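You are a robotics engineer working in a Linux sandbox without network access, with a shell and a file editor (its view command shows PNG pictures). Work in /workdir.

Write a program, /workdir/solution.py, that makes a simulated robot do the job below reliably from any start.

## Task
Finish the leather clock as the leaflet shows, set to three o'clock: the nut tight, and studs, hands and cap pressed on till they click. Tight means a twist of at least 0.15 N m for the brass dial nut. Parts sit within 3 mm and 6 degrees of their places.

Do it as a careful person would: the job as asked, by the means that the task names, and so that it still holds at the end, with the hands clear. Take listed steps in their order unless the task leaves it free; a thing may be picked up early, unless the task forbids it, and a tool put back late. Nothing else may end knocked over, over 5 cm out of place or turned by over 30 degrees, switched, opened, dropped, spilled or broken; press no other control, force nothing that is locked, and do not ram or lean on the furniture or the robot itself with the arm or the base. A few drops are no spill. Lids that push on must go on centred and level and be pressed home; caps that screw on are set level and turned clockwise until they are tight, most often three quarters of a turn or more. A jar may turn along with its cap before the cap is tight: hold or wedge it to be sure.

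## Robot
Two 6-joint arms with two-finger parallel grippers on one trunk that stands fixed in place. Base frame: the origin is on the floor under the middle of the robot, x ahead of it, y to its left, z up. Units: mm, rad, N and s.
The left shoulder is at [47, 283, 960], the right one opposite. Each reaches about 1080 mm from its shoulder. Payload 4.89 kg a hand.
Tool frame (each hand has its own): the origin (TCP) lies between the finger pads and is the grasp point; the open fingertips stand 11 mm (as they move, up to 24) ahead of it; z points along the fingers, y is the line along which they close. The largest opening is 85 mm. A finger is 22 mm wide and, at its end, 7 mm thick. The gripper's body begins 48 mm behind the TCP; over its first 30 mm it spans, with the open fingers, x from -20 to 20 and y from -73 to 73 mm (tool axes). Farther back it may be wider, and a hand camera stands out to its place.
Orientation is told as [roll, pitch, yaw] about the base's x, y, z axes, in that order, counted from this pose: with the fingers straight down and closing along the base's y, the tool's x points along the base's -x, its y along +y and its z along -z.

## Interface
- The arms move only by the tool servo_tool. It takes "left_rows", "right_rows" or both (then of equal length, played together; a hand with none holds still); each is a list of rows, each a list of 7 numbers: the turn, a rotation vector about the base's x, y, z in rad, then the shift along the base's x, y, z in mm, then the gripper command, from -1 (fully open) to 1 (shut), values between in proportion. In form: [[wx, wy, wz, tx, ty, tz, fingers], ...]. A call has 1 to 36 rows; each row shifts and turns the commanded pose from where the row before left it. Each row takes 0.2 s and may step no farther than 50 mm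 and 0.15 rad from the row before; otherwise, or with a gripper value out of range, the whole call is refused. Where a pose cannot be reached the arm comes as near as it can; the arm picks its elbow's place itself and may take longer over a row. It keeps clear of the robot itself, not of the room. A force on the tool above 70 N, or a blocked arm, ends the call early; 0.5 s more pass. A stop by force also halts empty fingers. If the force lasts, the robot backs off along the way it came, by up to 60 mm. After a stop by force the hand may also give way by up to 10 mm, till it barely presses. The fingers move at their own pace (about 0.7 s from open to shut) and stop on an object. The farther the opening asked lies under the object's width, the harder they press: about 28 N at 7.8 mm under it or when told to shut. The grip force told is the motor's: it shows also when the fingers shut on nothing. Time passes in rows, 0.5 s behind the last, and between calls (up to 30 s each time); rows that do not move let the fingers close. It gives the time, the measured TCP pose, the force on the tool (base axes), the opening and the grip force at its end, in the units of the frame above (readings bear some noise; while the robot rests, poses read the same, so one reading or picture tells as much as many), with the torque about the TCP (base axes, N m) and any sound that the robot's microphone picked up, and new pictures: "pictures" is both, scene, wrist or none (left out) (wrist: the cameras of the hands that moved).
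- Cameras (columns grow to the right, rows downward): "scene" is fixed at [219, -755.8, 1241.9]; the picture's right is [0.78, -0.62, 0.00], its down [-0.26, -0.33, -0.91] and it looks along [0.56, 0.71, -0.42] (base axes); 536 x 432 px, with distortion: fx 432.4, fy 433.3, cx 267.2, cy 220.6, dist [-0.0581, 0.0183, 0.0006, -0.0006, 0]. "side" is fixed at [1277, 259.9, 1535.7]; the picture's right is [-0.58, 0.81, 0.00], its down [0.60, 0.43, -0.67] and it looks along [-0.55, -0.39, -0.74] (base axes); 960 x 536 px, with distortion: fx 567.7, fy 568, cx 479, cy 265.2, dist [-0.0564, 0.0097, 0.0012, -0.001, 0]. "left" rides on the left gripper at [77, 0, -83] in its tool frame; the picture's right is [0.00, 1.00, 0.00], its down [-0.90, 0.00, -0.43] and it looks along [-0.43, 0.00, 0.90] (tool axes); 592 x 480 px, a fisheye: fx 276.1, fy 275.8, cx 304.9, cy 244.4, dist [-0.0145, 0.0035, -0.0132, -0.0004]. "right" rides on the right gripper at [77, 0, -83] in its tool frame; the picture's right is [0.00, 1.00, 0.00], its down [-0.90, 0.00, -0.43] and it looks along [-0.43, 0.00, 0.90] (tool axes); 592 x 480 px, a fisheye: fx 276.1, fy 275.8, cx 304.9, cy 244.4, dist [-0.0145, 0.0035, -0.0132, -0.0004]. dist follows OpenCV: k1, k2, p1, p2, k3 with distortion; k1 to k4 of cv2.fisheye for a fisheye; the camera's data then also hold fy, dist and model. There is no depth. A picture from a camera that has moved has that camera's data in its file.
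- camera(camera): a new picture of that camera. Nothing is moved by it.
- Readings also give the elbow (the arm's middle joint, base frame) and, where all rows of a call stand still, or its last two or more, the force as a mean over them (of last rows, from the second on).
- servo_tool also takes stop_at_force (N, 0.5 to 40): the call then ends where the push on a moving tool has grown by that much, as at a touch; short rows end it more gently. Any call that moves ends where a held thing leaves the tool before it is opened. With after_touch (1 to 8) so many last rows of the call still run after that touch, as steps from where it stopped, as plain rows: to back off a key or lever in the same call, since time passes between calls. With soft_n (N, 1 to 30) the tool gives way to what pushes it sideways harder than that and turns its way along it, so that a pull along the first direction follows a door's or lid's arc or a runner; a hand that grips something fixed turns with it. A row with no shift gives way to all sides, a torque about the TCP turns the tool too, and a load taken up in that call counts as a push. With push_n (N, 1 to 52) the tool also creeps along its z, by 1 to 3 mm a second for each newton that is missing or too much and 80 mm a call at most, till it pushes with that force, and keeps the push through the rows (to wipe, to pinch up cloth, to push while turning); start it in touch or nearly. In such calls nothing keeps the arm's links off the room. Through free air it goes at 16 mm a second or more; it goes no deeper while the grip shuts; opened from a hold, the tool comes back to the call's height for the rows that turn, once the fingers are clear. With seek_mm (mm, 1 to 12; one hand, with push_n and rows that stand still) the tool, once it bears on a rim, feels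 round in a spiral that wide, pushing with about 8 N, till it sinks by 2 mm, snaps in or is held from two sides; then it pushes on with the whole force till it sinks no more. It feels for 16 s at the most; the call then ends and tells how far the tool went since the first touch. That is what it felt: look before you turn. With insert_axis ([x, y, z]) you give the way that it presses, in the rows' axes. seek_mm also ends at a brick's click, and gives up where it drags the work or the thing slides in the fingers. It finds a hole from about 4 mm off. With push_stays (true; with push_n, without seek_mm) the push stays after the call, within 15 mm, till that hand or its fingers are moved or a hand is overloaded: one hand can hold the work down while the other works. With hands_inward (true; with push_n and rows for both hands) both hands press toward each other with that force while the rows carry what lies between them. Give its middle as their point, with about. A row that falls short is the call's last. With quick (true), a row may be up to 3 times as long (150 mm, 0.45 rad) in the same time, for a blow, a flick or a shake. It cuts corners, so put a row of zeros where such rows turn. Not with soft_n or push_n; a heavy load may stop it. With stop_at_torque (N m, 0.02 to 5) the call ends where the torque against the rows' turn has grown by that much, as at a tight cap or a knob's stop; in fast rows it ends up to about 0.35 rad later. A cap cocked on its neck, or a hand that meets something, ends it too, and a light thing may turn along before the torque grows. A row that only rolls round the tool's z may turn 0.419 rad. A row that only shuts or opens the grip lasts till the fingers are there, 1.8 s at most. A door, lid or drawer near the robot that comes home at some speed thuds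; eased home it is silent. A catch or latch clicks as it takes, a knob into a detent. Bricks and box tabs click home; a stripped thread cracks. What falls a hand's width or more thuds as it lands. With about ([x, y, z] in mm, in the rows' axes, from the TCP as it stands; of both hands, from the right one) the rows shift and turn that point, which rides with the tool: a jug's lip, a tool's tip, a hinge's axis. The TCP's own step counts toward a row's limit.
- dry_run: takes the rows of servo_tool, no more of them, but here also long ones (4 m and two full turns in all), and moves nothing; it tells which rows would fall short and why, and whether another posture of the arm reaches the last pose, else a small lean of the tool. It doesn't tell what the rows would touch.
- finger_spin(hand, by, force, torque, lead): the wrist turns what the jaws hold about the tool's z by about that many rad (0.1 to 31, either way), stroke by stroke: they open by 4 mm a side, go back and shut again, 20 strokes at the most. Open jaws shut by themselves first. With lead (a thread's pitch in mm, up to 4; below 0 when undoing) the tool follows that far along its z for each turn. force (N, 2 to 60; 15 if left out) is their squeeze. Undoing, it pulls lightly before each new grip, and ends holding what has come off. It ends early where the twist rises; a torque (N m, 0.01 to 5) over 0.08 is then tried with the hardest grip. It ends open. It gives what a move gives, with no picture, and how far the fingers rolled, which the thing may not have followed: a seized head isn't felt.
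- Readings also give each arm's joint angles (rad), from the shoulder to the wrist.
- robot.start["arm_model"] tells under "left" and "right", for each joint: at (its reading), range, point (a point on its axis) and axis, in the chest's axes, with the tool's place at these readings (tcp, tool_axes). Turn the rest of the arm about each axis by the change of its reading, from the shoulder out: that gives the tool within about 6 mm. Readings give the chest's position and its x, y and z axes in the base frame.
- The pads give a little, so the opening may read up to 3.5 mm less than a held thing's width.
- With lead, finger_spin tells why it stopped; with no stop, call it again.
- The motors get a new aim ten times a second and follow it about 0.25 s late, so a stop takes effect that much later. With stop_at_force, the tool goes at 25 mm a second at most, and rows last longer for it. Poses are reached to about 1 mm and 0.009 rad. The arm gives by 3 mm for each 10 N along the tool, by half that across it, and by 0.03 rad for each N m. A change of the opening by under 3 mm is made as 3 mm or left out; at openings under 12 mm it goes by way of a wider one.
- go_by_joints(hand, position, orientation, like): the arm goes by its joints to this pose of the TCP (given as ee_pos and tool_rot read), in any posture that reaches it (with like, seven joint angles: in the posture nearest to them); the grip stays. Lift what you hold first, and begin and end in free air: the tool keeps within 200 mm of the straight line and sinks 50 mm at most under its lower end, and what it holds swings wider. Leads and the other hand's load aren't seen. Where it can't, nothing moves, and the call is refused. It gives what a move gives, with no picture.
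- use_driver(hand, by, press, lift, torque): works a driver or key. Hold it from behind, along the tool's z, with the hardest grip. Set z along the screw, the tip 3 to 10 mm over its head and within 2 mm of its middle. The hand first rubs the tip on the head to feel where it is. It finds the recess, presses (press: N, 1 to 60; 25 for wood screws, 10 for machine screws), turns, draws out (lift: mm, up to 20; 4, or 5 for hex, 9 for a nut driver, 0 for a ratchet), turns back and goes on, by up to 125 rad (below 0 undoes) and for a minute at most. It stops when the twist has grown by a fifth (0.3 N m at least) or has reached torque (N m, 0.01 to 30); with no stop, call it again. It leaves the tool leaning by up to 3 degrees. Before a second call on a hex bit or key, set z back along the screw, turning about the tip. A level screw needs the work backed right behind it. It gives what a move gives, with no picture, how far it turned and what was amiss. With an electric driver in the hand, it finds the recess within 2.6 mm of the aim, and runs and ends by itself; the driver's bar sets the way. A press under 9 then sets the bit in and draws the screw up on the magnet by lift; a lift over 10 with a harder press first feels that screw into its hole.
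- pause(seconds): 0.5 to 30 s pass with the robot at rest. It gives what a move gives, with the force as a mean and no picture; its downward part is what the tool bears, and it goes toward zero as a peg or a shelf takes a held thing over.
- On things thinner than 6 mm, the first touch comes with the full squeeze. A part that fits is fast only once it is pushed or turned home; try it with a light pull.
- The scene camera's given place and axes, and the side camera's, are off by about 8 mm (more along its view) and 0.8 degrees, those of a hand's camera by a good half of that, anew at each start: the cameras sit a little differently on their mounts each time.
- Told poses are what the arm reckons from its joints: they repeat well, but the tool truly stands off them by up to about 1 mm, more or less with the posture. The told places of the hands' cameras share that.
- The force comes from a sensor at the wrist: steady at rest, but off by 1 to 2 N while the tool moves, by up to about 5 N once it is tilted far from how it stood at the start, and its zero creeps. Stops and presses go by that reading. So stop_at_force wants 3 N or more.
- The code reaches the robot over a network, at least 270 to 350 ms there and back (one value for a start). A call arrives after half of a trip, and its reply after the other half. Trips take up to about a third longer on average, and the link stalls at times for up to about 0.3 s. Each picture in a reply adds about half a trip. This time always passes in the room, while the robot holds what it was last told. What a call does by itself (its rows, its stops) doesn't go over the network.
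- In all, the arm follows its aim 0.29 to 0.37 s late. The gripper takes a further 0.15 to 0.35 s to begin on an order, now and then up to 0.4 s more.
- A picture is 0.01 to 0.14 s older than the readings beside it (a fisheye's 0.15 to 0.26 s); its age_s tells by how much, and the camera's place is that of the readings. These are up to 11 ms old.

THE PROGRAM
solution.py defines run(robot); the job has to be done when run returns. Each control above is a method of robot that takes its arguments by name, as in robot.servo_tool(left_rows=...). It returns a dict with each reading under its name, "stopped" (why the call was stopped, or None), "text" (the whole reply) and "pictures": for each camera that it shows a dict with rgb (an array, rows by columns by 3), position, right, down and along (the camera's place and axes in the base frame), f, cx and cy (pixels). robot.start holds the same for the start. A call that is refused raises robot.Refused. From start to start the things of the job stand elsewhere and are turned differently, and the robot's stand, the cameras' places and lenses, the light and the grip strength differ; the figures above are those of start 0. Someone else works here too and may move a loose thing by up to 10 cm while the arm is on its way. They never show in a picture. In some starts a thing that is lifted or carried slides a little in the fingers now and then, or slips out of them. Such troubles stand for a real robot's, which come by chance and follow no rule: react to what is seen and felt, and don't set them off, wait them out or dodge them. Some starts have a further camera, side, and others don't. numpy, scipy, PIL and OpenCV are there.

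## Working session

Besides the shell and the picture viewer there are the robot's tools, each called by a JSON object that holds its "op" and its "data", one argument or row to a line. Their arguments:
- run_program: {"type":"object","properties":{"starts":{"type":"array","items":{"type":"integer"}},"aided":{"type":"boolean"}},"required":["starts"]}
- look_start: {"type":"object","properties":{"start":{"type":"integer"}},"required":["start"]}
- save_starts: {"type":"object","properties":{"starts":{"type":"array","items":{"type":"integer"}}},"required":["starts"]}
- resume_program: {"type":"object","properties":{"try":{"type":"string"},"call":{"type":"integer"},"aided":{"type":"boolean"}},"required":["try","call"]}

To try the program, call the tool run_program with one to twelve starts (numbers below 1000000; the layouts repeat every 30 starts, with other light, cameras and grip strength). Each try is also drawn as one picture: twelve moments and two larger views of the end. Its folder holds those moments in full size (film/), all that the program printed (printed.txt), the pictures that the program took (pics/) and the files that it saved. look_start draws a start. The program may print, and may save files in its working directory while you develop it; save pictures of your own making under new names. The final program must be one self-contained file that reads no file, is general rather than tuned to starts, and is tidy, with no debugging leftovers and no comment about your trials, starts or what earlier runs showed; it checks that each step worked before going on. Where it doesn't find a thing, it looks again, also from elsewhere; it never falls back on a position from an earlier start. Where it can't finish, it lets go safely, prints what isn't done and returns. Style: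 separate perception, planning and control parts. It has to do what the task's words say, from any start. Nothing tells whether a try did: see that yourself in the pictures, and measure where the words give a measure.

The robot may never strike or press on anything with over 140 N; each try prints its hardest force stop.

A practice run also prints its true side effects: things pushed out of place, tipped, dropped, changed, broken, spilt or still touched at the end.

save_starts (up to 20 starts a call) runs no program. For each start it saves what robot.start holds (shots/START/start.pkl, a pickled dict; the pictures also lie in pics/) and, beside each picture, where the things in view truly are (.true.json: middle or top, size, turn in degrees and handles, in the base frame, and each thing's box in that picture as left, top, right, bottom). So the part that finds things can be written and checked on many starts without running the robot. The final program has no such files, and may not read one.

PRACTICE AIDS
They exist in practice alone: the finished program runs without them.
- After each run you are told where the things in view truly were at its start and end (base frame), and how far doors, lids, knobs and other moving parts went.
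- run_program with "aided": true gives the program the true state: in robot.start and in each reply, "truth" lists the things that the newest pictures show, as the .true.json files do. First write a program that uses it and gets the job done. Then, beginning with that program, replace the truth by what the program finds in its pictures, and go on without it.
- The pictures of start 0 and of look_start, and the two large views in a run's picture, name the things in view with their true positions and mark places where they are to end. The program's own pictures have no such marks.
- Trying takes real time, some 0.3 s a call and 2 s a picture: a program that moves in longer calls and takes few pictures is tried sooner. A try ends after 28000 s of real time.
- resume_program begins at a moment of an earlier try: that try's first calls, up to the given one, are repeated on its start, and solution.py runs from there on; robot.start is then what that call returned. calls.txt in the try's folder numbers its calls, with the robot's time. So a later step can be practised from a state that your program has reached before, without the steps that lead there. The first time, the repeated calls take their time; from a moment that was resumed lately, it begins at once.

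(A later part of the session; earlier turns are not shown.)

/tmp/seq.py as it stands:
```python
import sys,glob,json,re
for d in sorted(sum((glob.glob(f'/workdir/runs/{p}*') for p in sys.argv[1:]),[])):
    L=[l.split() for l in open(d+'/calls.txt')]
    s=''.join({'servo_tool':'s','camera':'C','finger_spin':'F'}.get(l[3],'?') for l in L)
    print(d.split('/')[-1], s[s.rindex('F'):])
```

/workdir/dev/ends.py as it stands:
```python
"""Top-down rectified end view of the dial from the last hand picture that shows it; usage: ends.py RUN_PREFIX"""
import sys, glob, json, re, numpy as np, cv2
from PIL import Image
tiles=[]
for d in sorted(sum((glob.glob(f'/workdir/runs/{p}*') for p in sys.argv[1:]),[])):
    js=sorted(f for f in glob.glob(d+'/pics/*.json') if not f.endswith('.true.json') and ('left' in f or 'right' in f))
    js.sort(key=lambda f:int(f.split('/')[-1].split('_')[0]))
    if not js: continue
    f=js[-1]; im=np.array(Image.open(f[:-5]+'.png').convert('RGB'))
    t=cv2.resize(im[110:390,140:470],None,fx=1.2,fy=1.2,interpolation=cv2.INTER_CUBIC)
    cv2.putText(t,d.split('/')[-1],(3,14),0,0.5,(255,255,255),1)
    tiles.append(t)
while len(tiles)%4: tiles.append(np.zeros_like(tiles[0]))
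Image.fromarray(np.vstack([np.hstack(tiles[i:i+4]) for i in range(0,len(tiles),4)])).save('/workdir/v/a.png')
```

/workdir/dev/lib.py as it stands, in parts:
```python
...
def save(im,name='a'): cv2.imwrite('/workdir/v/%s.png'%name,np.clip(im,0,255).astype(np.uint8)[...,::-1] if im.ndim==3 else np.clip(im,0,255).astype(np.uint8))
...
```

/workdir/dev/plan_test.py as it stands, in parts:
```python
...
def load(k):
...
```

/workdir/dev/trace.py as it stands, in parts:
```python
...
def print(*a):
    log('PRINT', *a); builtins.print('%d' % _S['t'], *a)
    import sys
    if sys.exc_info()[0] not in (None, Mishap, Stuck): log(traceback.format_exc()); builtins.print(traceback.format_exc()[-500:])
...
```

View /workdir/runs/035_start146/film.png

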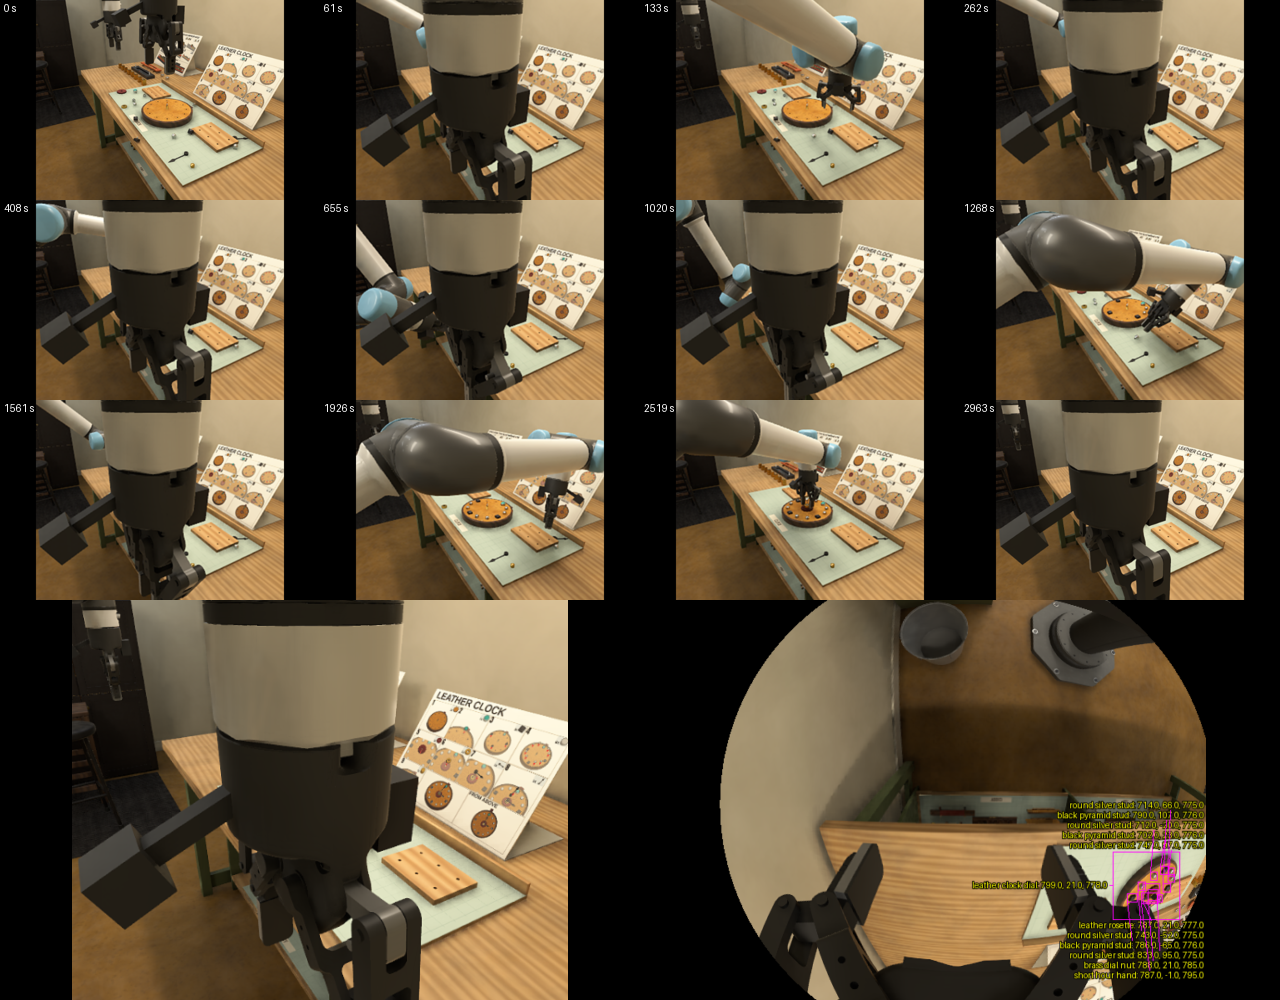

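{"op": "run_program", "data": {
  "starts": [148,149,150,151,152,153,154,155],
  "aided": false
}}

```text
start 148: the program ran to its end; ended at 2465 s after 857 calls; force stops 0; side effects: none; picture: runs/036_start148/film.png
truly, at the start (base frame, mm): leather clock dial middle [830.0, -58.0, 778.0], turned 9.0 degrees; leather rosette middle [649.0, 36.0, 748.0], turned -18.0 degrees; turquoise stud middle [843.0, 366.0, 746.0], turned -11.0 degrees; round silver stud middle [795.0, 293.0, 752.0], turned -95.0 degrees; round silver stud middle [634.0, -122.0, 752.0], turned 66.0 degrees; black pyramid stud middle [600.0, -277.0, 744.0], turned 10.0 degrees; round silver stud middle [750.0, 355.0, 743.0], turned -25.0 degrees; round silver stud middle [787.0, -356.0, 752.0], turned -70.0 degrees; black pyramid stud middle [924.0, 165.0, 754.0], turned 105.0 degrees; round silver stud middle [773.0, -279.0, 752.0], turned -24.0 degrees; round silver stud middle [979.0, 147.0, 743.0], turned 5.0 degrees; black pyramid stud middle [690.0, -246.0, 754.0], turned -114.0 degrees; round silver stud middle [640.0, 150.0, 752.0], turned 179.0 degrees; round silver stud middle [793.0, -252.0, 754.0], turned -163.0 degrees; brass dial nut middle [624.0, 232.0, 748.0], turned 17.0 degrees; short hour hand middle [687.0, -300.0, 748.0], turned -139.0 degrees
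truly, at the end (base frame, mm): leather clock dial middle [830.0, -57.0, 778.0], turned 9.0 degrees; leather rosette middle [832.0, -68.0, 777.0], turned -51.0 degrees; turquoise stud middle [818.0, 17.0, 776.0], turned 142.0 degrees; round silver stud middle [766.0, -123.0, 775.0], turned 171.0 degrees; round silver stud middle [862.0, 12.0, 775.0], turned -163.0 degrees; black pyramid stud middle [747.0, -82.0, 776.0], turned 9.0 degrees; round silver stud middle [752.0, -38.0, 775.0], turned 35.0 degrees; round silver stud middle [899.0, -14.0, 775.0], turned -166.0 degrees; black pyramid stud middle [917.0, -54.0, 776.0], turned 100.0 degrees; round silver stud middle [887.0, -135.0, 775.0], turned -167.0 degrees; round silver stud middle [778.0, -2.0, 775.0], turned -150.0 degrees; black pyramid stud middle [846.0, -153.0, 776.0], turned -81.0 degrees; round silver stud middle [802.0, -149.0, 775.0], turned -74.0 degrees; round silver stud middle [913.0, -98.0, 775.0], turned 148.0 degrees; brass dial nut middle [832.0, -68.0, 785.0], turned 2.0 degrees; short hour hand middle [854.0, -65.0, 795.0], turned 9.0 degrees
round stud at 2 o'clock: the fingers did not close on it as they should; trying again
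The clock is finished and set to three o'clock.

start 149: the program ran to its end; ended at 2502 s after 890 calls; force stops 0; side effects: none; picture: runs/036_start149/film.png
truly, at the start (base frame, mm): leather clock dial middle [756.0, -153.0, 778.0], turned -177.0 degrees; leather rosette middle [760.0, 88.0, 748.0], turned -63.0 degrees; turquoise stud middle [791.0, 216.0, 753.0], turned -91.0 degrees; round silver stud middle [603.0, 93.0, 743.0], turned 145.0 degrees; round silver stud middle [906.0, -154.0, 752.0], turned -102.0 degrees; black pyramid stud middle [947.0, -258.0, 754.0], turned 159.0 degrees; round silver stud middle [783.0, 274.0, 752.0], turned 22.0 degrees; round silver stud middle [752.0, -425.0, 752.0], turned -175.0 degrees; black pyramid stud middle [839.0, 252.0, 754.0], turned -159.0 degrees; round silver stud middle [972.0, -346.0, 752.0], turned 117.0 degrees; round silver stud middle [738.0, 150.0, 752.0], turned -170.0 degrees; black pyramid stud middle [885.0, -428.0, 754.0], turned -145.0 degrees; round silver stud middle [928.0, 258.0, 752.0], turned 164.0 degrees; round silver stud middle [685.0, -323.0, 752.0], turned -91.0 degrees; brass dial nut middle [882.0, 24.0, 748.0], turned -173.0 degrees; short hour hand middle [681.0, -464.0, 748.0], turned -139.0 degrees
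truly, at the end (base frame, mm): leather clock dial middle [755.0, -152.0, 778.0], turned -177.0 degrees; leather rosette middle [754.0, -140.0, 777.0], turned -87.0 degrees; turquoise stud middle [759.0, -227.0, 776.0], turned 130.0 degrees; round silver stud middle [793.0, -64.0, 775.0], turned 17.0 degrees; round silver stud middle [715.0, -217.0, 775.0], turned 151.0 degrees; black pyramid stud middle [668.0, -145.0, 776.0], turned -176.0 degrees; round silver stud middle [801.0, -213.0, 775.0], turned 122.0 degrees; round silver stud middle [677.0, -102.0, 775.0], turned 97.0 degrees; black pyramid stud middle [840.0, -136.0, 776.0], turned 96.0 degrees; round silver stud middle [826.0, -94.0, 775.0], turned 108.0 degrees; round silver stud middle [707.0, -69.0, 775.0], turned -164.0 degrees; black pyramid stud middle [749.0, -55.0, 776.0], turned -85.0 degrees; round silver stud middle [831.0, -180.0, 775.0], turned 121.0 degrees; round silver stud middle [682.0, -188.0, 775.0], turned 80.0 degrees; brass dial nut middle [754.0, -141.0, 785.0], turned 155.0 degrees; short hour hand middle [731.0, -142.0, 795.0], turned -177.0 degrees
turquoise stud at 12 o'clock: the turquoise stud has slipped out; trying again
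The clock is finished and set to three o'clock.

start 150: the program ran to its end; ended at 2377 s after 868 calls; force stops 0; side effects: none; picture: runs/036_start150/film.png
truly, at the start (base frame, mm): leather clock dial middle [801.0, -98.0, 778.0], turned -90.0 degrees; leather rosette middle [692.0, 244.0, 748.0], turned 179.0 degrees; turquoise stud middle [653.0, 173.0, 755.0], turned 97.0 degrees; round silver stud middle [791.0, 99.0, 752.0], turned 110.0 degrees; round silver stud middle [639.0, -250.0, 752.0], turned 169.0 degrees; black pyramid stud middle [828.0, -242.0, 753.0], turned -85.0 degrees; round silver stud middle [812.0, 46.0, 752.0], turned -149.0 degrees; round silver stud middle [950.0, -449.0, 752.0], turned 46.0 degrees; black pyramid stud middle [653.0, 97.0, 754.0], turned -60.0 degrees; round silver stud middle [810.0, -450.0, 752.0], turned 92.0 degrees; black pyramid stud middle [750.0, -459.0, 754.0], turned 17.0 degrees; round silver stud middle [872.0, 246.0, 752.0], turned 72.0 degrees; round silver stud middle [903.0, -450.0, 752.0], turned -159.0 degrees; brass dial nut middle [781.0, 261.0, 748.0], turned 125.0 degrees; short hour hand middle [937.0, -258.0, 748.0], turned -70.0 degrees; long minute hand middle [683.0, -330.0, 748.0], turned -144.0 degrees
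truly, at the end (base frame, mm): leather clock dial middle [801.0, -97.0, 778.0], turned -90.0 degrees; leather rosette middle [789.0, -97.0, 777.0], turned 150.0 degrees; turquoise stud middle [876.0, -96.0, 776.0], turned 84.0 degrees; round silver stud middle [833.0, -171.0, 775.0], turned -170.0 degrees; round silver stud middle [747.0, -171.0, 775.0], turned 129.0 degrees; black pyramid stud middle [790.0, -183.0, 776.0], turned 1.0 degrees; round silver stud middle [864.0, -139.0, 775.0], turned 172.0 degrees; round silver stud middle [747.0, -22.0, 775.0], turned -99.0 degrees; black pyramid stud middle [790.0, -11.0, 776.0], turned -90.0 degrees; round silver stud middle [715.0, -140.0, 775.0], turned 111.0 degrees; round silver stud middle [864.0, -53.0, 775.0], turned 115.0 degrees; black pyramid stud middle [704.0, -97.0, 776.0], turned 90.0 degrees; round silver stud middle [833.0, -22.0, 775.0], turned 98.0 degrees; round silver stud middle [715.0, -54.0, 775.0], turned 145.0 degrees; brass dial nut middle [790.0, -97.0, 785.0], turned 130.0 degrees; short hour hand middle [789.0, -119.0, 795.0], turned -91.0 degrees
round stud at 8 o'clock: the fingers did not close on it as they should; trying again
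round stud at 11 o'clock: the fingers did not close on it as they should; trying again
The clock is finished and set to three o'clock.

start 151: the program ran to its end; ended at 2072 s after 750 calls; force stops 0; side effects: none; picture: runs/036_start151/film.png
truly, at the start (base frame, mm): leather clock dial middle [822.0, -131.0, 778.0], turned -92.0 degrees; leather rosette middle [667.0, 78.0, 748.0], turned 100.0 degrees; turquoise stud middle [859.0, 20.0, 753.0], turned 106.0 degrees; round silver stud middle [975.0, -221.0, 752.0], turned -102.0 degrees; round silver stud middle [694.0, -274.0, 752.0], turned 154.0 degrees; black pyramid stud middle [943.0, -352.0, 754.0], turned 92.0 degrees; round silver stud middle [813.0, 80.0, 752.0], turned 45.0 degrees; round silver stud middle [944.0, -465.0, 752.0], turned 17.0 degrees; black pyramid stud middle [938.0, 220.0, 754.0], turned 129.0 degrees; round silver stud middle [806.0, -406.0, 752.0], turned 80.0 degrees; round silver stud middle [959.0, 64.0, 752.0], turned 158.0 degrees; black pyramid stud middle [680.0, -350.0, 754.0], turned -24.0 degrees; round silver stud middle [775.0, 196.0, 752.0], turned -64.0 degrees; round silver stud middle [791.0, -331.0, 752.0], turned 163.0 degrees; brass dial nut middle [732.0, 62.0, 748.0], turned 29.0 degrees; short hour hand middle [634.0, -131.0, 748.0], turned -147.0 degrees
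truly, at the end (base frame, mm): leather clock dial middle [822.0, -130.0, 778.0], turned -92.0 degrees; leather rosette middle [810.0, -130.0, 777.0], turned 88.0 degrees; turquoise stud middle [896.0, -133.0, 776.0], turned 129.0 degrees; round silver stud middle [851.0, -206.0, 775.0], turned -173.0 degrees; round silver stud middle [735.0, -170.0, 775.0], turned 92.0 degrees; black pyramid stud middle [807.0, -216.0, 776.0], turned 90.0 degrees; round silver stud middle [883.0, -176.0, 775.0], turned 76.0 degrees; round silver stud middle [887.0, -90.0, 775.0], turned 32.0 degrees; black pyramid stud middle [814.0, -44.0, 776.0], turned 89.0 degrees; round silver stud middle [738.0, -84.0, 775.0], turned 144.0 degrees; round silver stud middle [770.0, -54.0, 775.0], turned 60.0 degrees; black pyramid stud middle [725.0, -127.0, 776.0], turned -2.0 degrees; round silver stud middle [856.0, -57.0, 775.0], turned 151.0 degrees; round silver stud middle [765.0, -203.0, 775.0], turned 91.0 degrees; brass dial nut middle [811.0, -130.0, 785.0], turned 5.0 degrees; short hour hand middle [809.0, -153.0, 795.0], turned -93.0 degrees
The clock is finished and set to three o'clock.

start 152: the program ran to its end; ended at 2347 s after 834 calls; force stops 0; side effects: none; picture: runs/036_start152/film.png
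truly, at the start (base frame, mm): leather clock dial middle [814.0, -65.0, 778.0], turned -89.0 degrees; leather rosette middle [672.0, 227.0, 748.0], turned 94.0 degrees; turquoise stud middle [798.0, 131.0, 755.0], turned -125.0 degrees; round silver stud middle [949.0, 304.0, 752.0], turned -9.0 degrees; round silver stud middle [819.0, -216.0, 752.0], turned -67.0 degrees; black pyramid stud middle [936.0, -210.0, 754.0], turned -177.0 degrees; round silver stud middle [937.0, 137.0, 752.0], turned 77.0 degrees; round silver stud middle [758.0, -329.0, 752.0], turned 36.0 degrees; black pyramid stud middle [782.0, 192.0, 754.0], turned 89.0 degrees; round silver stud middle [658.0, -110.0, 752.0], turned 67.0 degrees; round silver stud middle [838.0, 77.0, 752.0], turned 26.0 degrees; black pyramid stud middle [865.0, -196.0, 753.0], turned 167.0 degrees; round silver stud middle [727.0, 328.0, 745.0], turned -160.0 degrees; round silver stud middle [692.0, -381.0, 752.0], turned -176.0 degrees; brass dial nut middle [644.0, 114.0, 748.0], turned 49.0 degrees; short hour hand middle [697.0, -317.0, 748.0], turned 164.0 degrees
truly, at the end (base frame, mm): leather clock dial middle [814.0, -65.0, 778.0], turned -89.0 degrees; leather rosette middle [803.0, -64.0, 777.0], turned 90.0 degrees; turquoise stud middle [889.0, -63.0, 776.0], turned -128.0 degrees; round silver stud middle [845.0, 10.0, 775.0], turned 174.0 degrees; round silver stud middle [847.0, -138.0, 775.0], turned 175.0 degrees; black pyramid stud middle [717.0, -66.0, 776.0], turned -178.0 degrees; round silver stud middle [759.0, 9.0, 775.0], turned -170.0 degrees; round silver stud middle [729.0, -109.0, 775.0], turned 112.0 degrees; black pyramid stud middle [802.0, 21.0, 776.0], turned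 91.0 degrees; round silver stud middle [761.0, -140.0, 775.0], turned -43.0 degrees; round silver stud middle [878.0, -106.0, 775.0], turned 162.0 degrees; black pyramid stud middle [805.0, -151.0, 776.0], turned 91.0 degrees; round silver stud middle [877.0, -20.0, 775.0], turned 38.0 degrees; round silver stud middle [728.0, -23.0, 775.0], turned 128.0 degrees; brass dial nut middle [803.0, -65.0, 785.0], turned 36.0 degrees; short hour hand middle [803.0, -87.0, 795.0], turned -89.0 degrees
The clock is finished and set to three o'clock.

start 153: the program ran to its end; ended at 2795 s after 1066 calls; force stops 0; side effects: none; picture: runs/036_start153/film.png
truly, at the start (base frame, mm): leather clock dial middle [803.0, -56.0, 778.0], turned -88.0 degrees; leather rosette middle [732.0, 114.0, 748.0], turned -116.0 degrees; turquoise stud middle [918.0, 155.0, 755.0], turned -99.0 degrees; round silver stud middle [890.0, 97.0, 752.0], turned 60.0 degrees; round silver stud middle [779.0, -195.0, 752.0], turned 1.0 degrees; black pyramid stud middle [947.0, -380.0, 754.0], turned -93.0 degrees; round silver stud middle [685.0, 227.0, 752.0], turned 3.0 degrees; round silver stud middle [622.0, -243.0, 742.0], turned 164.0 degrees; black pyramid stud middle [933.0, 120.0, 754.0], turned -91.0 degrees; round silver stud middle [833.0, -386.0, 752.0], turned -75.0 degrees; round silver stud middle [635.0, -88.0, 752.0], turned -80.0 degrees; black pyramid stud middle [776.0, -384.0, 754.0], turned -133.0 degrees; round silver stud middle [645.0, 96.0, 752.0], turned -22.0 degrees; round silver stud middle [787.0, -270.0, 752.0], turned -62.0 degrees; brass dial nut middle [628.0, 186.0, 748.0], turned -123.0 degrees; short hour hand middle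 [633.0, -145.0, 752.0], turned 63.0 degrees
truly, at the end (base frame, mm): leather clock dial middle [804.0, -55.0, 778.0], turned -88.0 degrees; leather rosette middle [793.0, -55.0, 777.0], turned -118.0 degrees; turquoise stud middle [879.0, -53.0, 776.0], turned -113.0 degrees; round silver stud middle [868.0, -96.0, 775.0], turned -82.0 degrees; round silver stud middle [838.0, -129.0, 775.0], turned -70.0 degrees; black pyramid stud middle [790.0, 30.0, 776.0], turned -89.0 degrees; round silver stud middle [833.0, 20.0, 775.0], turned 114.0 degrees; round silver stud middle [717.0, -15.0, 775.0], turned 111.0 degrees; black pyramid stud middle [795.0, -142.0, 776.0], turned -89.0 degrees; round silver stud middle [866.0, -10.0, 775.0], turned -168.0 degrees; round silver stud middle [720.0, -101.0, 775.0], turned -67.0 degrees; black pyramid stud middle [707.0, -59.0, 776.0], turned -87.0 degrees; round silver stud middle [747.0, 17.0, 775.0], turned -169.0 degrees; round silver stud middle [752.0, -132.0, 775.0], turned 113.0 degrees; brass dial nut middle [793.0, -56.0, 785.0], turned -138.0 degrees; short hour hand middle [794.0, -78.0, 795.0], turned -88.0 degrees
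minute hand: it would not go in; trying again
The clock is finished and set to three o'clock.

start 154: the program ran to its end; ended at 2395 s after 879 calls; force stops 0; side effects: none; picture: runs/036_start154/film.png
truly, at the start (base frame, mm): leather clock dial middle [810.0, -104.0, 778.0], turned 88.0 degrees; leather rosette middle [614.0, -17.0, 746.0], turned -70.0 degrees; turquoise stud middle [755.0, 42.0, 755.0], turned -153.0 degrees; round silver stud middle [736.0, 177.0, 752.0], turned 97.0 degrees; round silver stud middle [654.0, -369.0, 752.0], turned 72.0 degrees; black pyramid stud middle [788.0, -494.0, 754.0], turned 113.0 degrees; round silver stud middle [696.0, 218.0, 752.0], turned -58.0 degrees; round silver stud middle [652.0, -455.0, 752.0], turned -87.0 degrees; black pyramid stud middle [940.0, 68.0, 753.0], turned -97.0 degrees; round silver stud middle [863.0, -509.0, 752.0], turned -28.0 degrees; round silver stud middle [935.0, 169.0, 752.0], turned -144.0 degrees; black pyramid stud middle [733.0, -529.0, 743.0], turned -111.0 degrees; round silver stud middle [686.0, 141.0, 752.0], turned 177.0 degrees; round silver stud middle [921.0, -474.0, 752.0], turned 8.0 degrees; brass dial nut middle [762.0, 98.0, 748.0], turned 71.0 degrees; short hour hand middle [609.0, -296.0, 748.0], turned 112.0 degrees
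truly, at the end (base frame, mm): leather clock dial middle [810.0, -103.0, 778.0], turned 88.0 degrees; leather rosette middle [822.0, -103.0, 777.0], turned 29.0 degrees; turquoise stud middle [735.0, -101.0, 776.0], turned -175.0 degrees; round silver stud middle [894.0, -148.0, 775.0], turned 134.0 degrees; round silver stud middle [748.0, -58.0, 775.0], turned 160.0 degrees; black pyramid stud middle [907.0, -106.0, 776.0], turned 90.0 degrees; round silver stud middle [866.0, -30.0, 775.0], turned 156.0 degrees; round silver stud middle [746.0, -144.0, 775.0], turned 143.0 degrees; black pyramid stud middle [823.0, -17.0, 776.0], turned -90.0 degrees; round silver stud middle [776.0, -176.0, 775.0], turned 109.0 degrees; round silver stud middle [897.0, -62.0, 775.0], turned -143.0 degrees; black pyramid stud middle [819.0, -189.0, 776.0], turned -93.0 degrees; round silver stud middle [780.0, -28.0, 775.0], turned 65.0 degrees; round silver stud middle [862.0, -179.0, 775.0], turned 106.0 degrees; brass dial nut middle [821.0, -103.0, 785.0], turned 41.0 degrees; short hour hand middle [822.0, -81.0, 795.0], turned 89.0 degrees
round stud at 4 o'clock: the round stud has slipped out; trying again
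The clock is finished and set to three o'clock.

start 155: the program ran to its end; ended at 2875 s after 1016 calls; force stops 0; side effects: none; picture: runs/036_start155/film.png
truly, at the start (base frame, mm): leather clock dial middle [792.0, -28.0, 778.0], turned -90.0 degrees; leather rosette middle [614.0, 49.0, 748.0], turned 9.0 degrees; turquoise stud middle [779.0, 270.0, 755.0], turned 58.0 degrees; round silver stud middle [666.0, 228.0, 752.0], turned 159.0 degrees; round silver stud middle [656.0, -187.0, 752.0], turned 170.0 degrees; black pyramid stud middle [637.0, -71.0, 754.0], turned 157.0 degrees; round silver stud middle [976.0, 235.0, 743.0], turned -74.0 degrees; round silver stud middle [938.0, -206.0, 752.0], turned -136.0 degrees; black pyramid stud middle [989.0, 176.0, 743.0], turned 174.0 degrees; round silver stud middle [779.0, -325.0, 752.0], turned 144.0 degrees; round silver stud middle [914.0, 189.0, 752.0], turned 104.0 degrees; black pyramid stud middle [909.0, -382.0, 754.0], turned -15.0 degrees; round silver stud middle [910.0, 230.0, 752.0], turned -119.0 degrees; round silver stud middle [646.0, -361.0, 752.0], turned 126.0 degrees; brass dial nut middle [619.0, 214.0, 748.0], turned 67.0 degrees; short hour hand middle [846.0, -384.0, 748.0], turned -35.0 degrees
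truly, at the end (base frame, mm): leather clock dial middle [792.0, -27.0, 778.0], turned -90.0 degrees; leather rosette middle [782.0, -27.0, 777.0], turned 120.0 degrees; turquoise stud middle [867.0, -27.0, 776.0], turned -173.0 degrees; round silver stud middle [707.0, 16.0, 775.0], turned 173.0 degrees; round silver stud middle [738.0, -101.0, 775.0], turned -97.0 degrees; black pyramid stud middle [781.0, -113.0, 776.0], turned -90.0 degrees; round silver stud middle [824.0, 48.0, 775.0], turned 149.0 degrees; round silver stud middle [824.0, -101.0, 775.0], turned 144.0 degrees; black pyramid stud middle [781.0, 59.0, 776.0], turned 180.0 degrees; round silver stud middle [707.0, -70.0, 775.0], turned 144.0 degrees; round silver stud middle [856.0, -70.0, 775.0], turned -51.0 degrees; black pyramid stud middle [695.0, -27.0, 776.0], turned 1.0 degrees; round silver stud middle [738.0, 48.0, 775.0], turned -127.0 degrees; round silver stud middle [856.0, 16.0, 775.0], turned -142.0 degrees; brass dial nut middle [781.0, -27.0, 785.0], turned -15.0 degrees; short hour hand middle [782.0, -49.0, 795.0], turned -90.0 degrees
pyramid stud at 3 o'clock: the pyramid stud has slipped out; trying again
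pyramid stud at 3 o'clock: the pyramid stud has slipped out; trying again
round stud at 10 o'clock: the round stud has slipped out; trying again
The clock is finished and set to three o'clock.
```

```bash
cd /workdir; python /tmp/seq.py 036; python dev/ends.py 036
```

```text
036_start148 FssCssCssssCsCsCssCsssssCssssssssssssssCsCssCsssssCsCsCssCsssssCsssssssCsCssCsssssCsCsCssCsssssCssssssssCssssCsCsCsCs
036_start149 FssCssCsssssCsCsCssCsssssCsssssssCsCssCsssssCsCsCssCsssssssssCsCsCssCsssssCssssssCsCssCssssCsCsCssCssssCssssssssssssssCsssssCsCsCsCs
036_start150 FssCssCssssssCsCsCssCssssCssssssssssssssCsCssCssssCsCsCssCsssssCssssssssssssCsCssCssssCsCsCssCsssssCssssssssCssssCsCsCsCs
036_start151 FssCssCssssCsCsCssCssssCsssssCsCssCsssssCsCsCssCsssssCssssssssssCsCssCsssssCsCsCssCsssssCssssssssssssCssssCsCsCsCs
036_start152 FssCssCsssssCsCsCssCssssssCsssssssCsCssCssssCsCsCssCsssssCsssssCsCssCsssssCsCsCssCssssssCssssssssssCssssCsCsCsCs
036_start153 FssCssCssssssCsCsCsssCsssssssssssCsCsCssCssssCssssssssssssssssssssssssssssssssssCsCssCsssssCsCsCssCsssssCssssssssssssssssssssssssssssssssssssssssssssssssssssssssssssssssssssssssssssssssssssssssssssssssssCssCsssssCsCsCsCsCsCsCssCsssssCsssssssCsCssCsssssCsCsCssCssssssssCsCsCssCsssssCssssssssCssssCsCsCsCs
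036_start154 FssCssCssssCsCsCssCsssssCsssssssCsCssCssssCsCsCssCsssssCsssssssCsCssCssssssCsCssCssssCsCsCssCssssCssssssssCsssssCsCsCsCs
036_start155 FssCssCsssssCsCsCssCsssssCsssssssCsCssCsssssCsCsCssCssssCssssssCsCssCssssssCsCssCsssssCsCsCssCssssssCssssssssssssssssssssssssssssssCsssssCsCsCsCs
```

View /workdir/v/a.png

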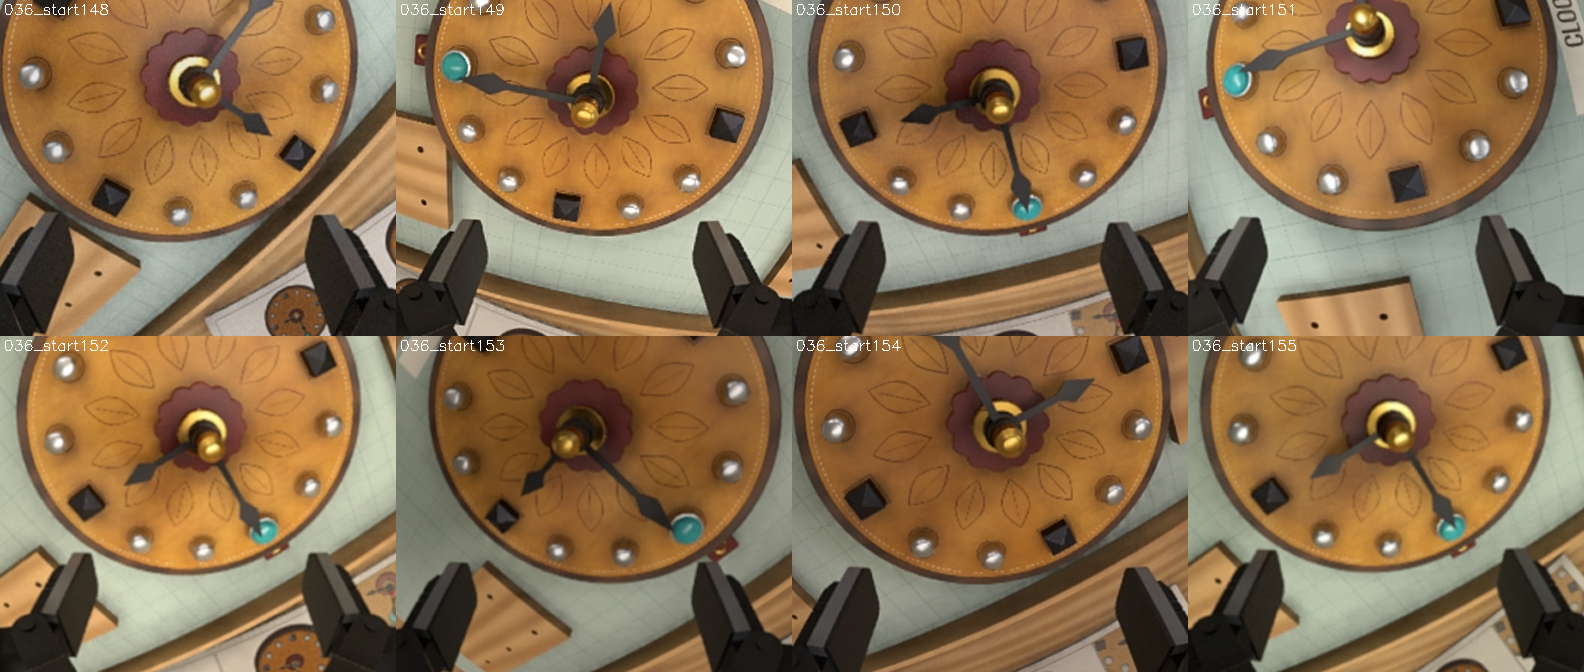

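```bash
cd /workdir; ls runs/036_start153/pics | tail -6; cat $(ls runs/036_start153/pics/*.json | sort -V | tail -1) | head -c 900; echo
cat > /tmp/meas.py <<'E'
import glob,json,numpy as np,cv2
from PIL import Image
T={140:(783,13,-90),141:(799,53,-92),142:(808,-148,-89),143:(854,-33,5),144:(820,-52,-91),145:(797,-7,-92),146:(788,21,-91),147:(789,-43,-90),
148:(832,-68,9),149:(754,-141,-177),150:(790,-97,-90),151:(811,-130,-92),152:(803,-65,-89),153:(793,-56,-88),154:(821,-103,88),155:(781,-27,-90)}
def proj(c,P):
    R=np.array([c['right'],c['down'],c['along']]); q=(P-np.array(c['position']))@R.T
    r=np.hypot(q[...,0],q[...,1])+1e-9; a=np.arctan2(r,q[...,2]); k=c['dist']
    d=a*(1+k[0]*a**2+k[1]*a**4+k[2]*a**6+k[3]*a**8)
    return (q[...,0]/r*d*c['f']+c['cx']).astype('f4'),(q[...,1]/r*d*c['fy']+c['cy']).astype('f4')
tiles=[]
for s,(x,y,yaw) in T.items():
    d=glob.glob(f'/workdir/runs/03[56]_start{s}')[0]
    js=sorted((f for f in glob.glob(d+'/pics/*.json') if 'true' not in f and ('left' in f or 'right' in f)),key=lambda f:int(f.split('/')[-1].split('_')[0]))
    out={'min':[],'hour':[]}
    for f in js[-4:]:
        c=json.load(open(f)); im=np.array(Image.open(f[:-5]+'.png').convert('RGB'))
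        for name,ang,z,(r0,r1) in (('min',yaw+90,801,(34,70)),('hour',yaw,793,(32,54))):
            a=np.radians(ang); e=np.array([np.cos(a),np.sin(a),0]); n=np.array([-e[1],e[0],0])
            u=np.arange(r0,r1,.5); v=np.arange(-16,16,.25)
            P=np.array([x,y,z])+u[:,None,None]*e+v[None,:,None]*n
            g=cv2.remap(im,*proj(c,P),cv2.INTER_LINEAR).astype(float)
            w=np.clip(0.45-(g[...,0]-g[...,2])/(g[...,0]+1),0,0.2)*(g[...,0]<110)*(g[...,1]<1.25*g[...,0]+5)
            ok=w.sum(1)>0.5
            m=(w*v).sum(1)[ok]/w.sum(1)[ok]
            out[name].append(np.degrees(np.arctan(np.polyfit(u[ok],m,1)[0])) if ok.sum()>10 else np.nan)
    print(s,{k:np.round(v,1).tolist() for k,v in out.items()})
    a=np.radians(yaw+90); e=np.array([np.cos(a),np.sin(a),0]); n=np.array([e[1],-e[0],0]); t=np.arange(-50,110,.625)
    g=cv2.remap(im,*proj(c,np.array([x,y,801])+t[::-1,None,None]*e+t[None,:,None]*n),cv2.INTER_CUBIC).copy()
    cv2.line(g,(100,0),(100,150),(255,255,255),1); cv2.line(g,(105,155),(255,155),(255,255,255),1); cv2.putText(g,str(s),(3,14),0,.5,(255,255,255),1); tiles.append(g)
Image.fromarray(np.vstack([np.hstack(tiles[i:i+4]) for i in range(0,16,4)])).save('/workdir/v/a.png')
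E
python /tmp/meas.py
```

```text
923_right.json
923_right.png
926_right.json
926_right.png
933_right.json
933_right.png
{"position": [792.7, -8.2, 958.5], "right": [0.6934, 0.6966, -0.1844], "down": [0.6998, -0.5898, 0.4029], "along": [0.172, -0.4085, -0.8964], "f": 276.1, "cx": 304.9, "cy": 244.4, "fy": 275.8, "dist": [-0.0145, 0.0035, -0.0132, -0.0004], "model": "fisheye", "age_s": 0.231}
140 {'min': [-1.0, 0.2, -0.6, -3.5], 'hour': [0.5, -0.2, -0.7, 0.1]}
141 {'min': [-2.3, -2.8, -2.0, -2.0], 'hour': [-1.8, -0.9, -0.6, -19.5]}
142 {'min': [-2.5, -1.7, -1.9, -1.6], 'hour': [-0.2, -0.3, -0.7, -0.8]}
143 {'min': [1.2, -0.1, -0.1, 1.1], 'hour': [0.0, 0.0, 0.1, -0.8]}
144 {'min': [-4.2, 1.6, 1.6, 0.5], 'hour': [-0.3, -1.6, -1.4, 0.0]}
145 {'min': [0.9, -2.9, 1.7, 0.9], 'hour': [1.2, 0.1, 0.5, 1.0]}
146 {'min': [-0.4, -3.6, -2.9, -0.4], 'hour': [-0.7, -0.9, -1.1, -0.2]}
147 {'min': [-0.1, 1.8, 4.2, -0.9], 'hour': [0.8, -0.7, -0.4, 1.6]}
148 {'min': [1.5, 0.8, 0.9, 0.8], 'hour': [-0.3, 0.5, 0.7, -0.8]}
149 {'min': [0.0, 1.7, 1.7, -0.1], 'hour': [-0.1, 0.2, 0.3, -0.4]}
150 {'min': [-0.8, -1.6, -0.9, -0.2], 'hour': [-0.8, -1.1, -1.1, -0.3]}
151 {'min': [1.1, 1.0, 1.3, 1.8], 'hour': [0.1, -0.3, 0.4, 0.3]}
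152 {'min': [-1.6, -2.4, -6.4, -1.9], 'hour': [-5.2, -0.5, -0.6, 0.1]}
153 {'min': [0.4, -0.7, -0.5, 3.9], 'hour': [0.7, 0.8, 0.8, 0.6]}
154 {'min': [0.1, 1.4, 0.8, 0.1], 'hour': [1.2, 0.7, 0.7, 0.4]}
155 {'min': [0.8, 1.5, 1.5, -1.2], 'hour': [1.3, -0.2, 0.1, 0.5]}
```

View /workdir/v/a.png

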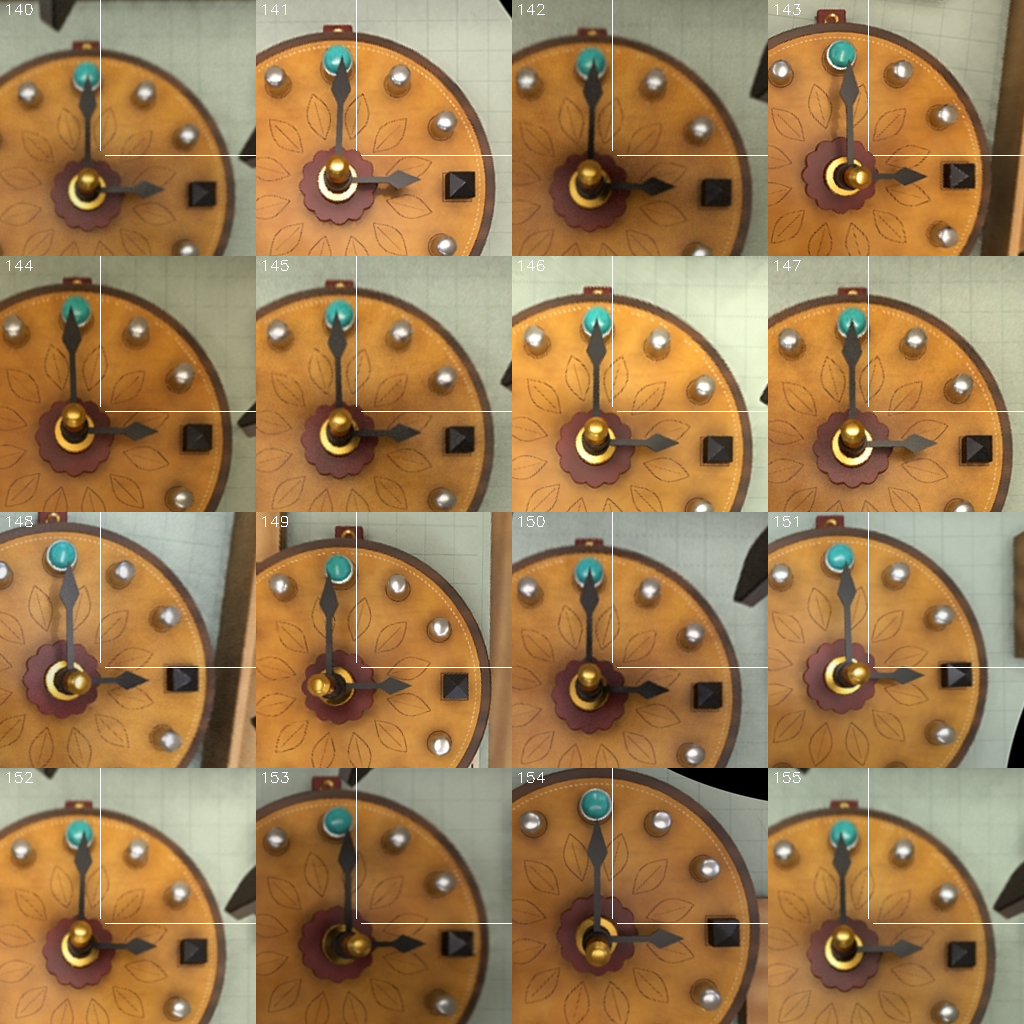

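```bash
cd /workdir; for d in runs/035* runs/036*; do cmp -s solution.py $d/solution.py && echo -n "same " || echo -n "DIFF "; done; echo; cat runs/03[56]*/printed.txt | sed 's/^[^:]*: //; s/the .* has slipped out/slipped/' | sort | uniq -c; grep -l slipped runs/03[56]*/printed.txt | wc -l; tail -12 solution.py
```

```text
same same same same same same same same same same same same same same same same 
     16 The clock is finished and set to three o'clock.
      1 it would not go in; trying again
     11 slipped; trying again
      5 the fingers did not close on it as they should; trying again
7


def run(robot):
    maker = Clockmaker(robot)
    try:
        maker.work()
    except Exception as trouble:
        print(f"Giving up: {trouble}. Not done: {', '.join(seat.name for seat in maker.to_do)}.")
    else:
        print("The clock is finished and set to three o'clock.")
    finally:
        maker.leave()
```

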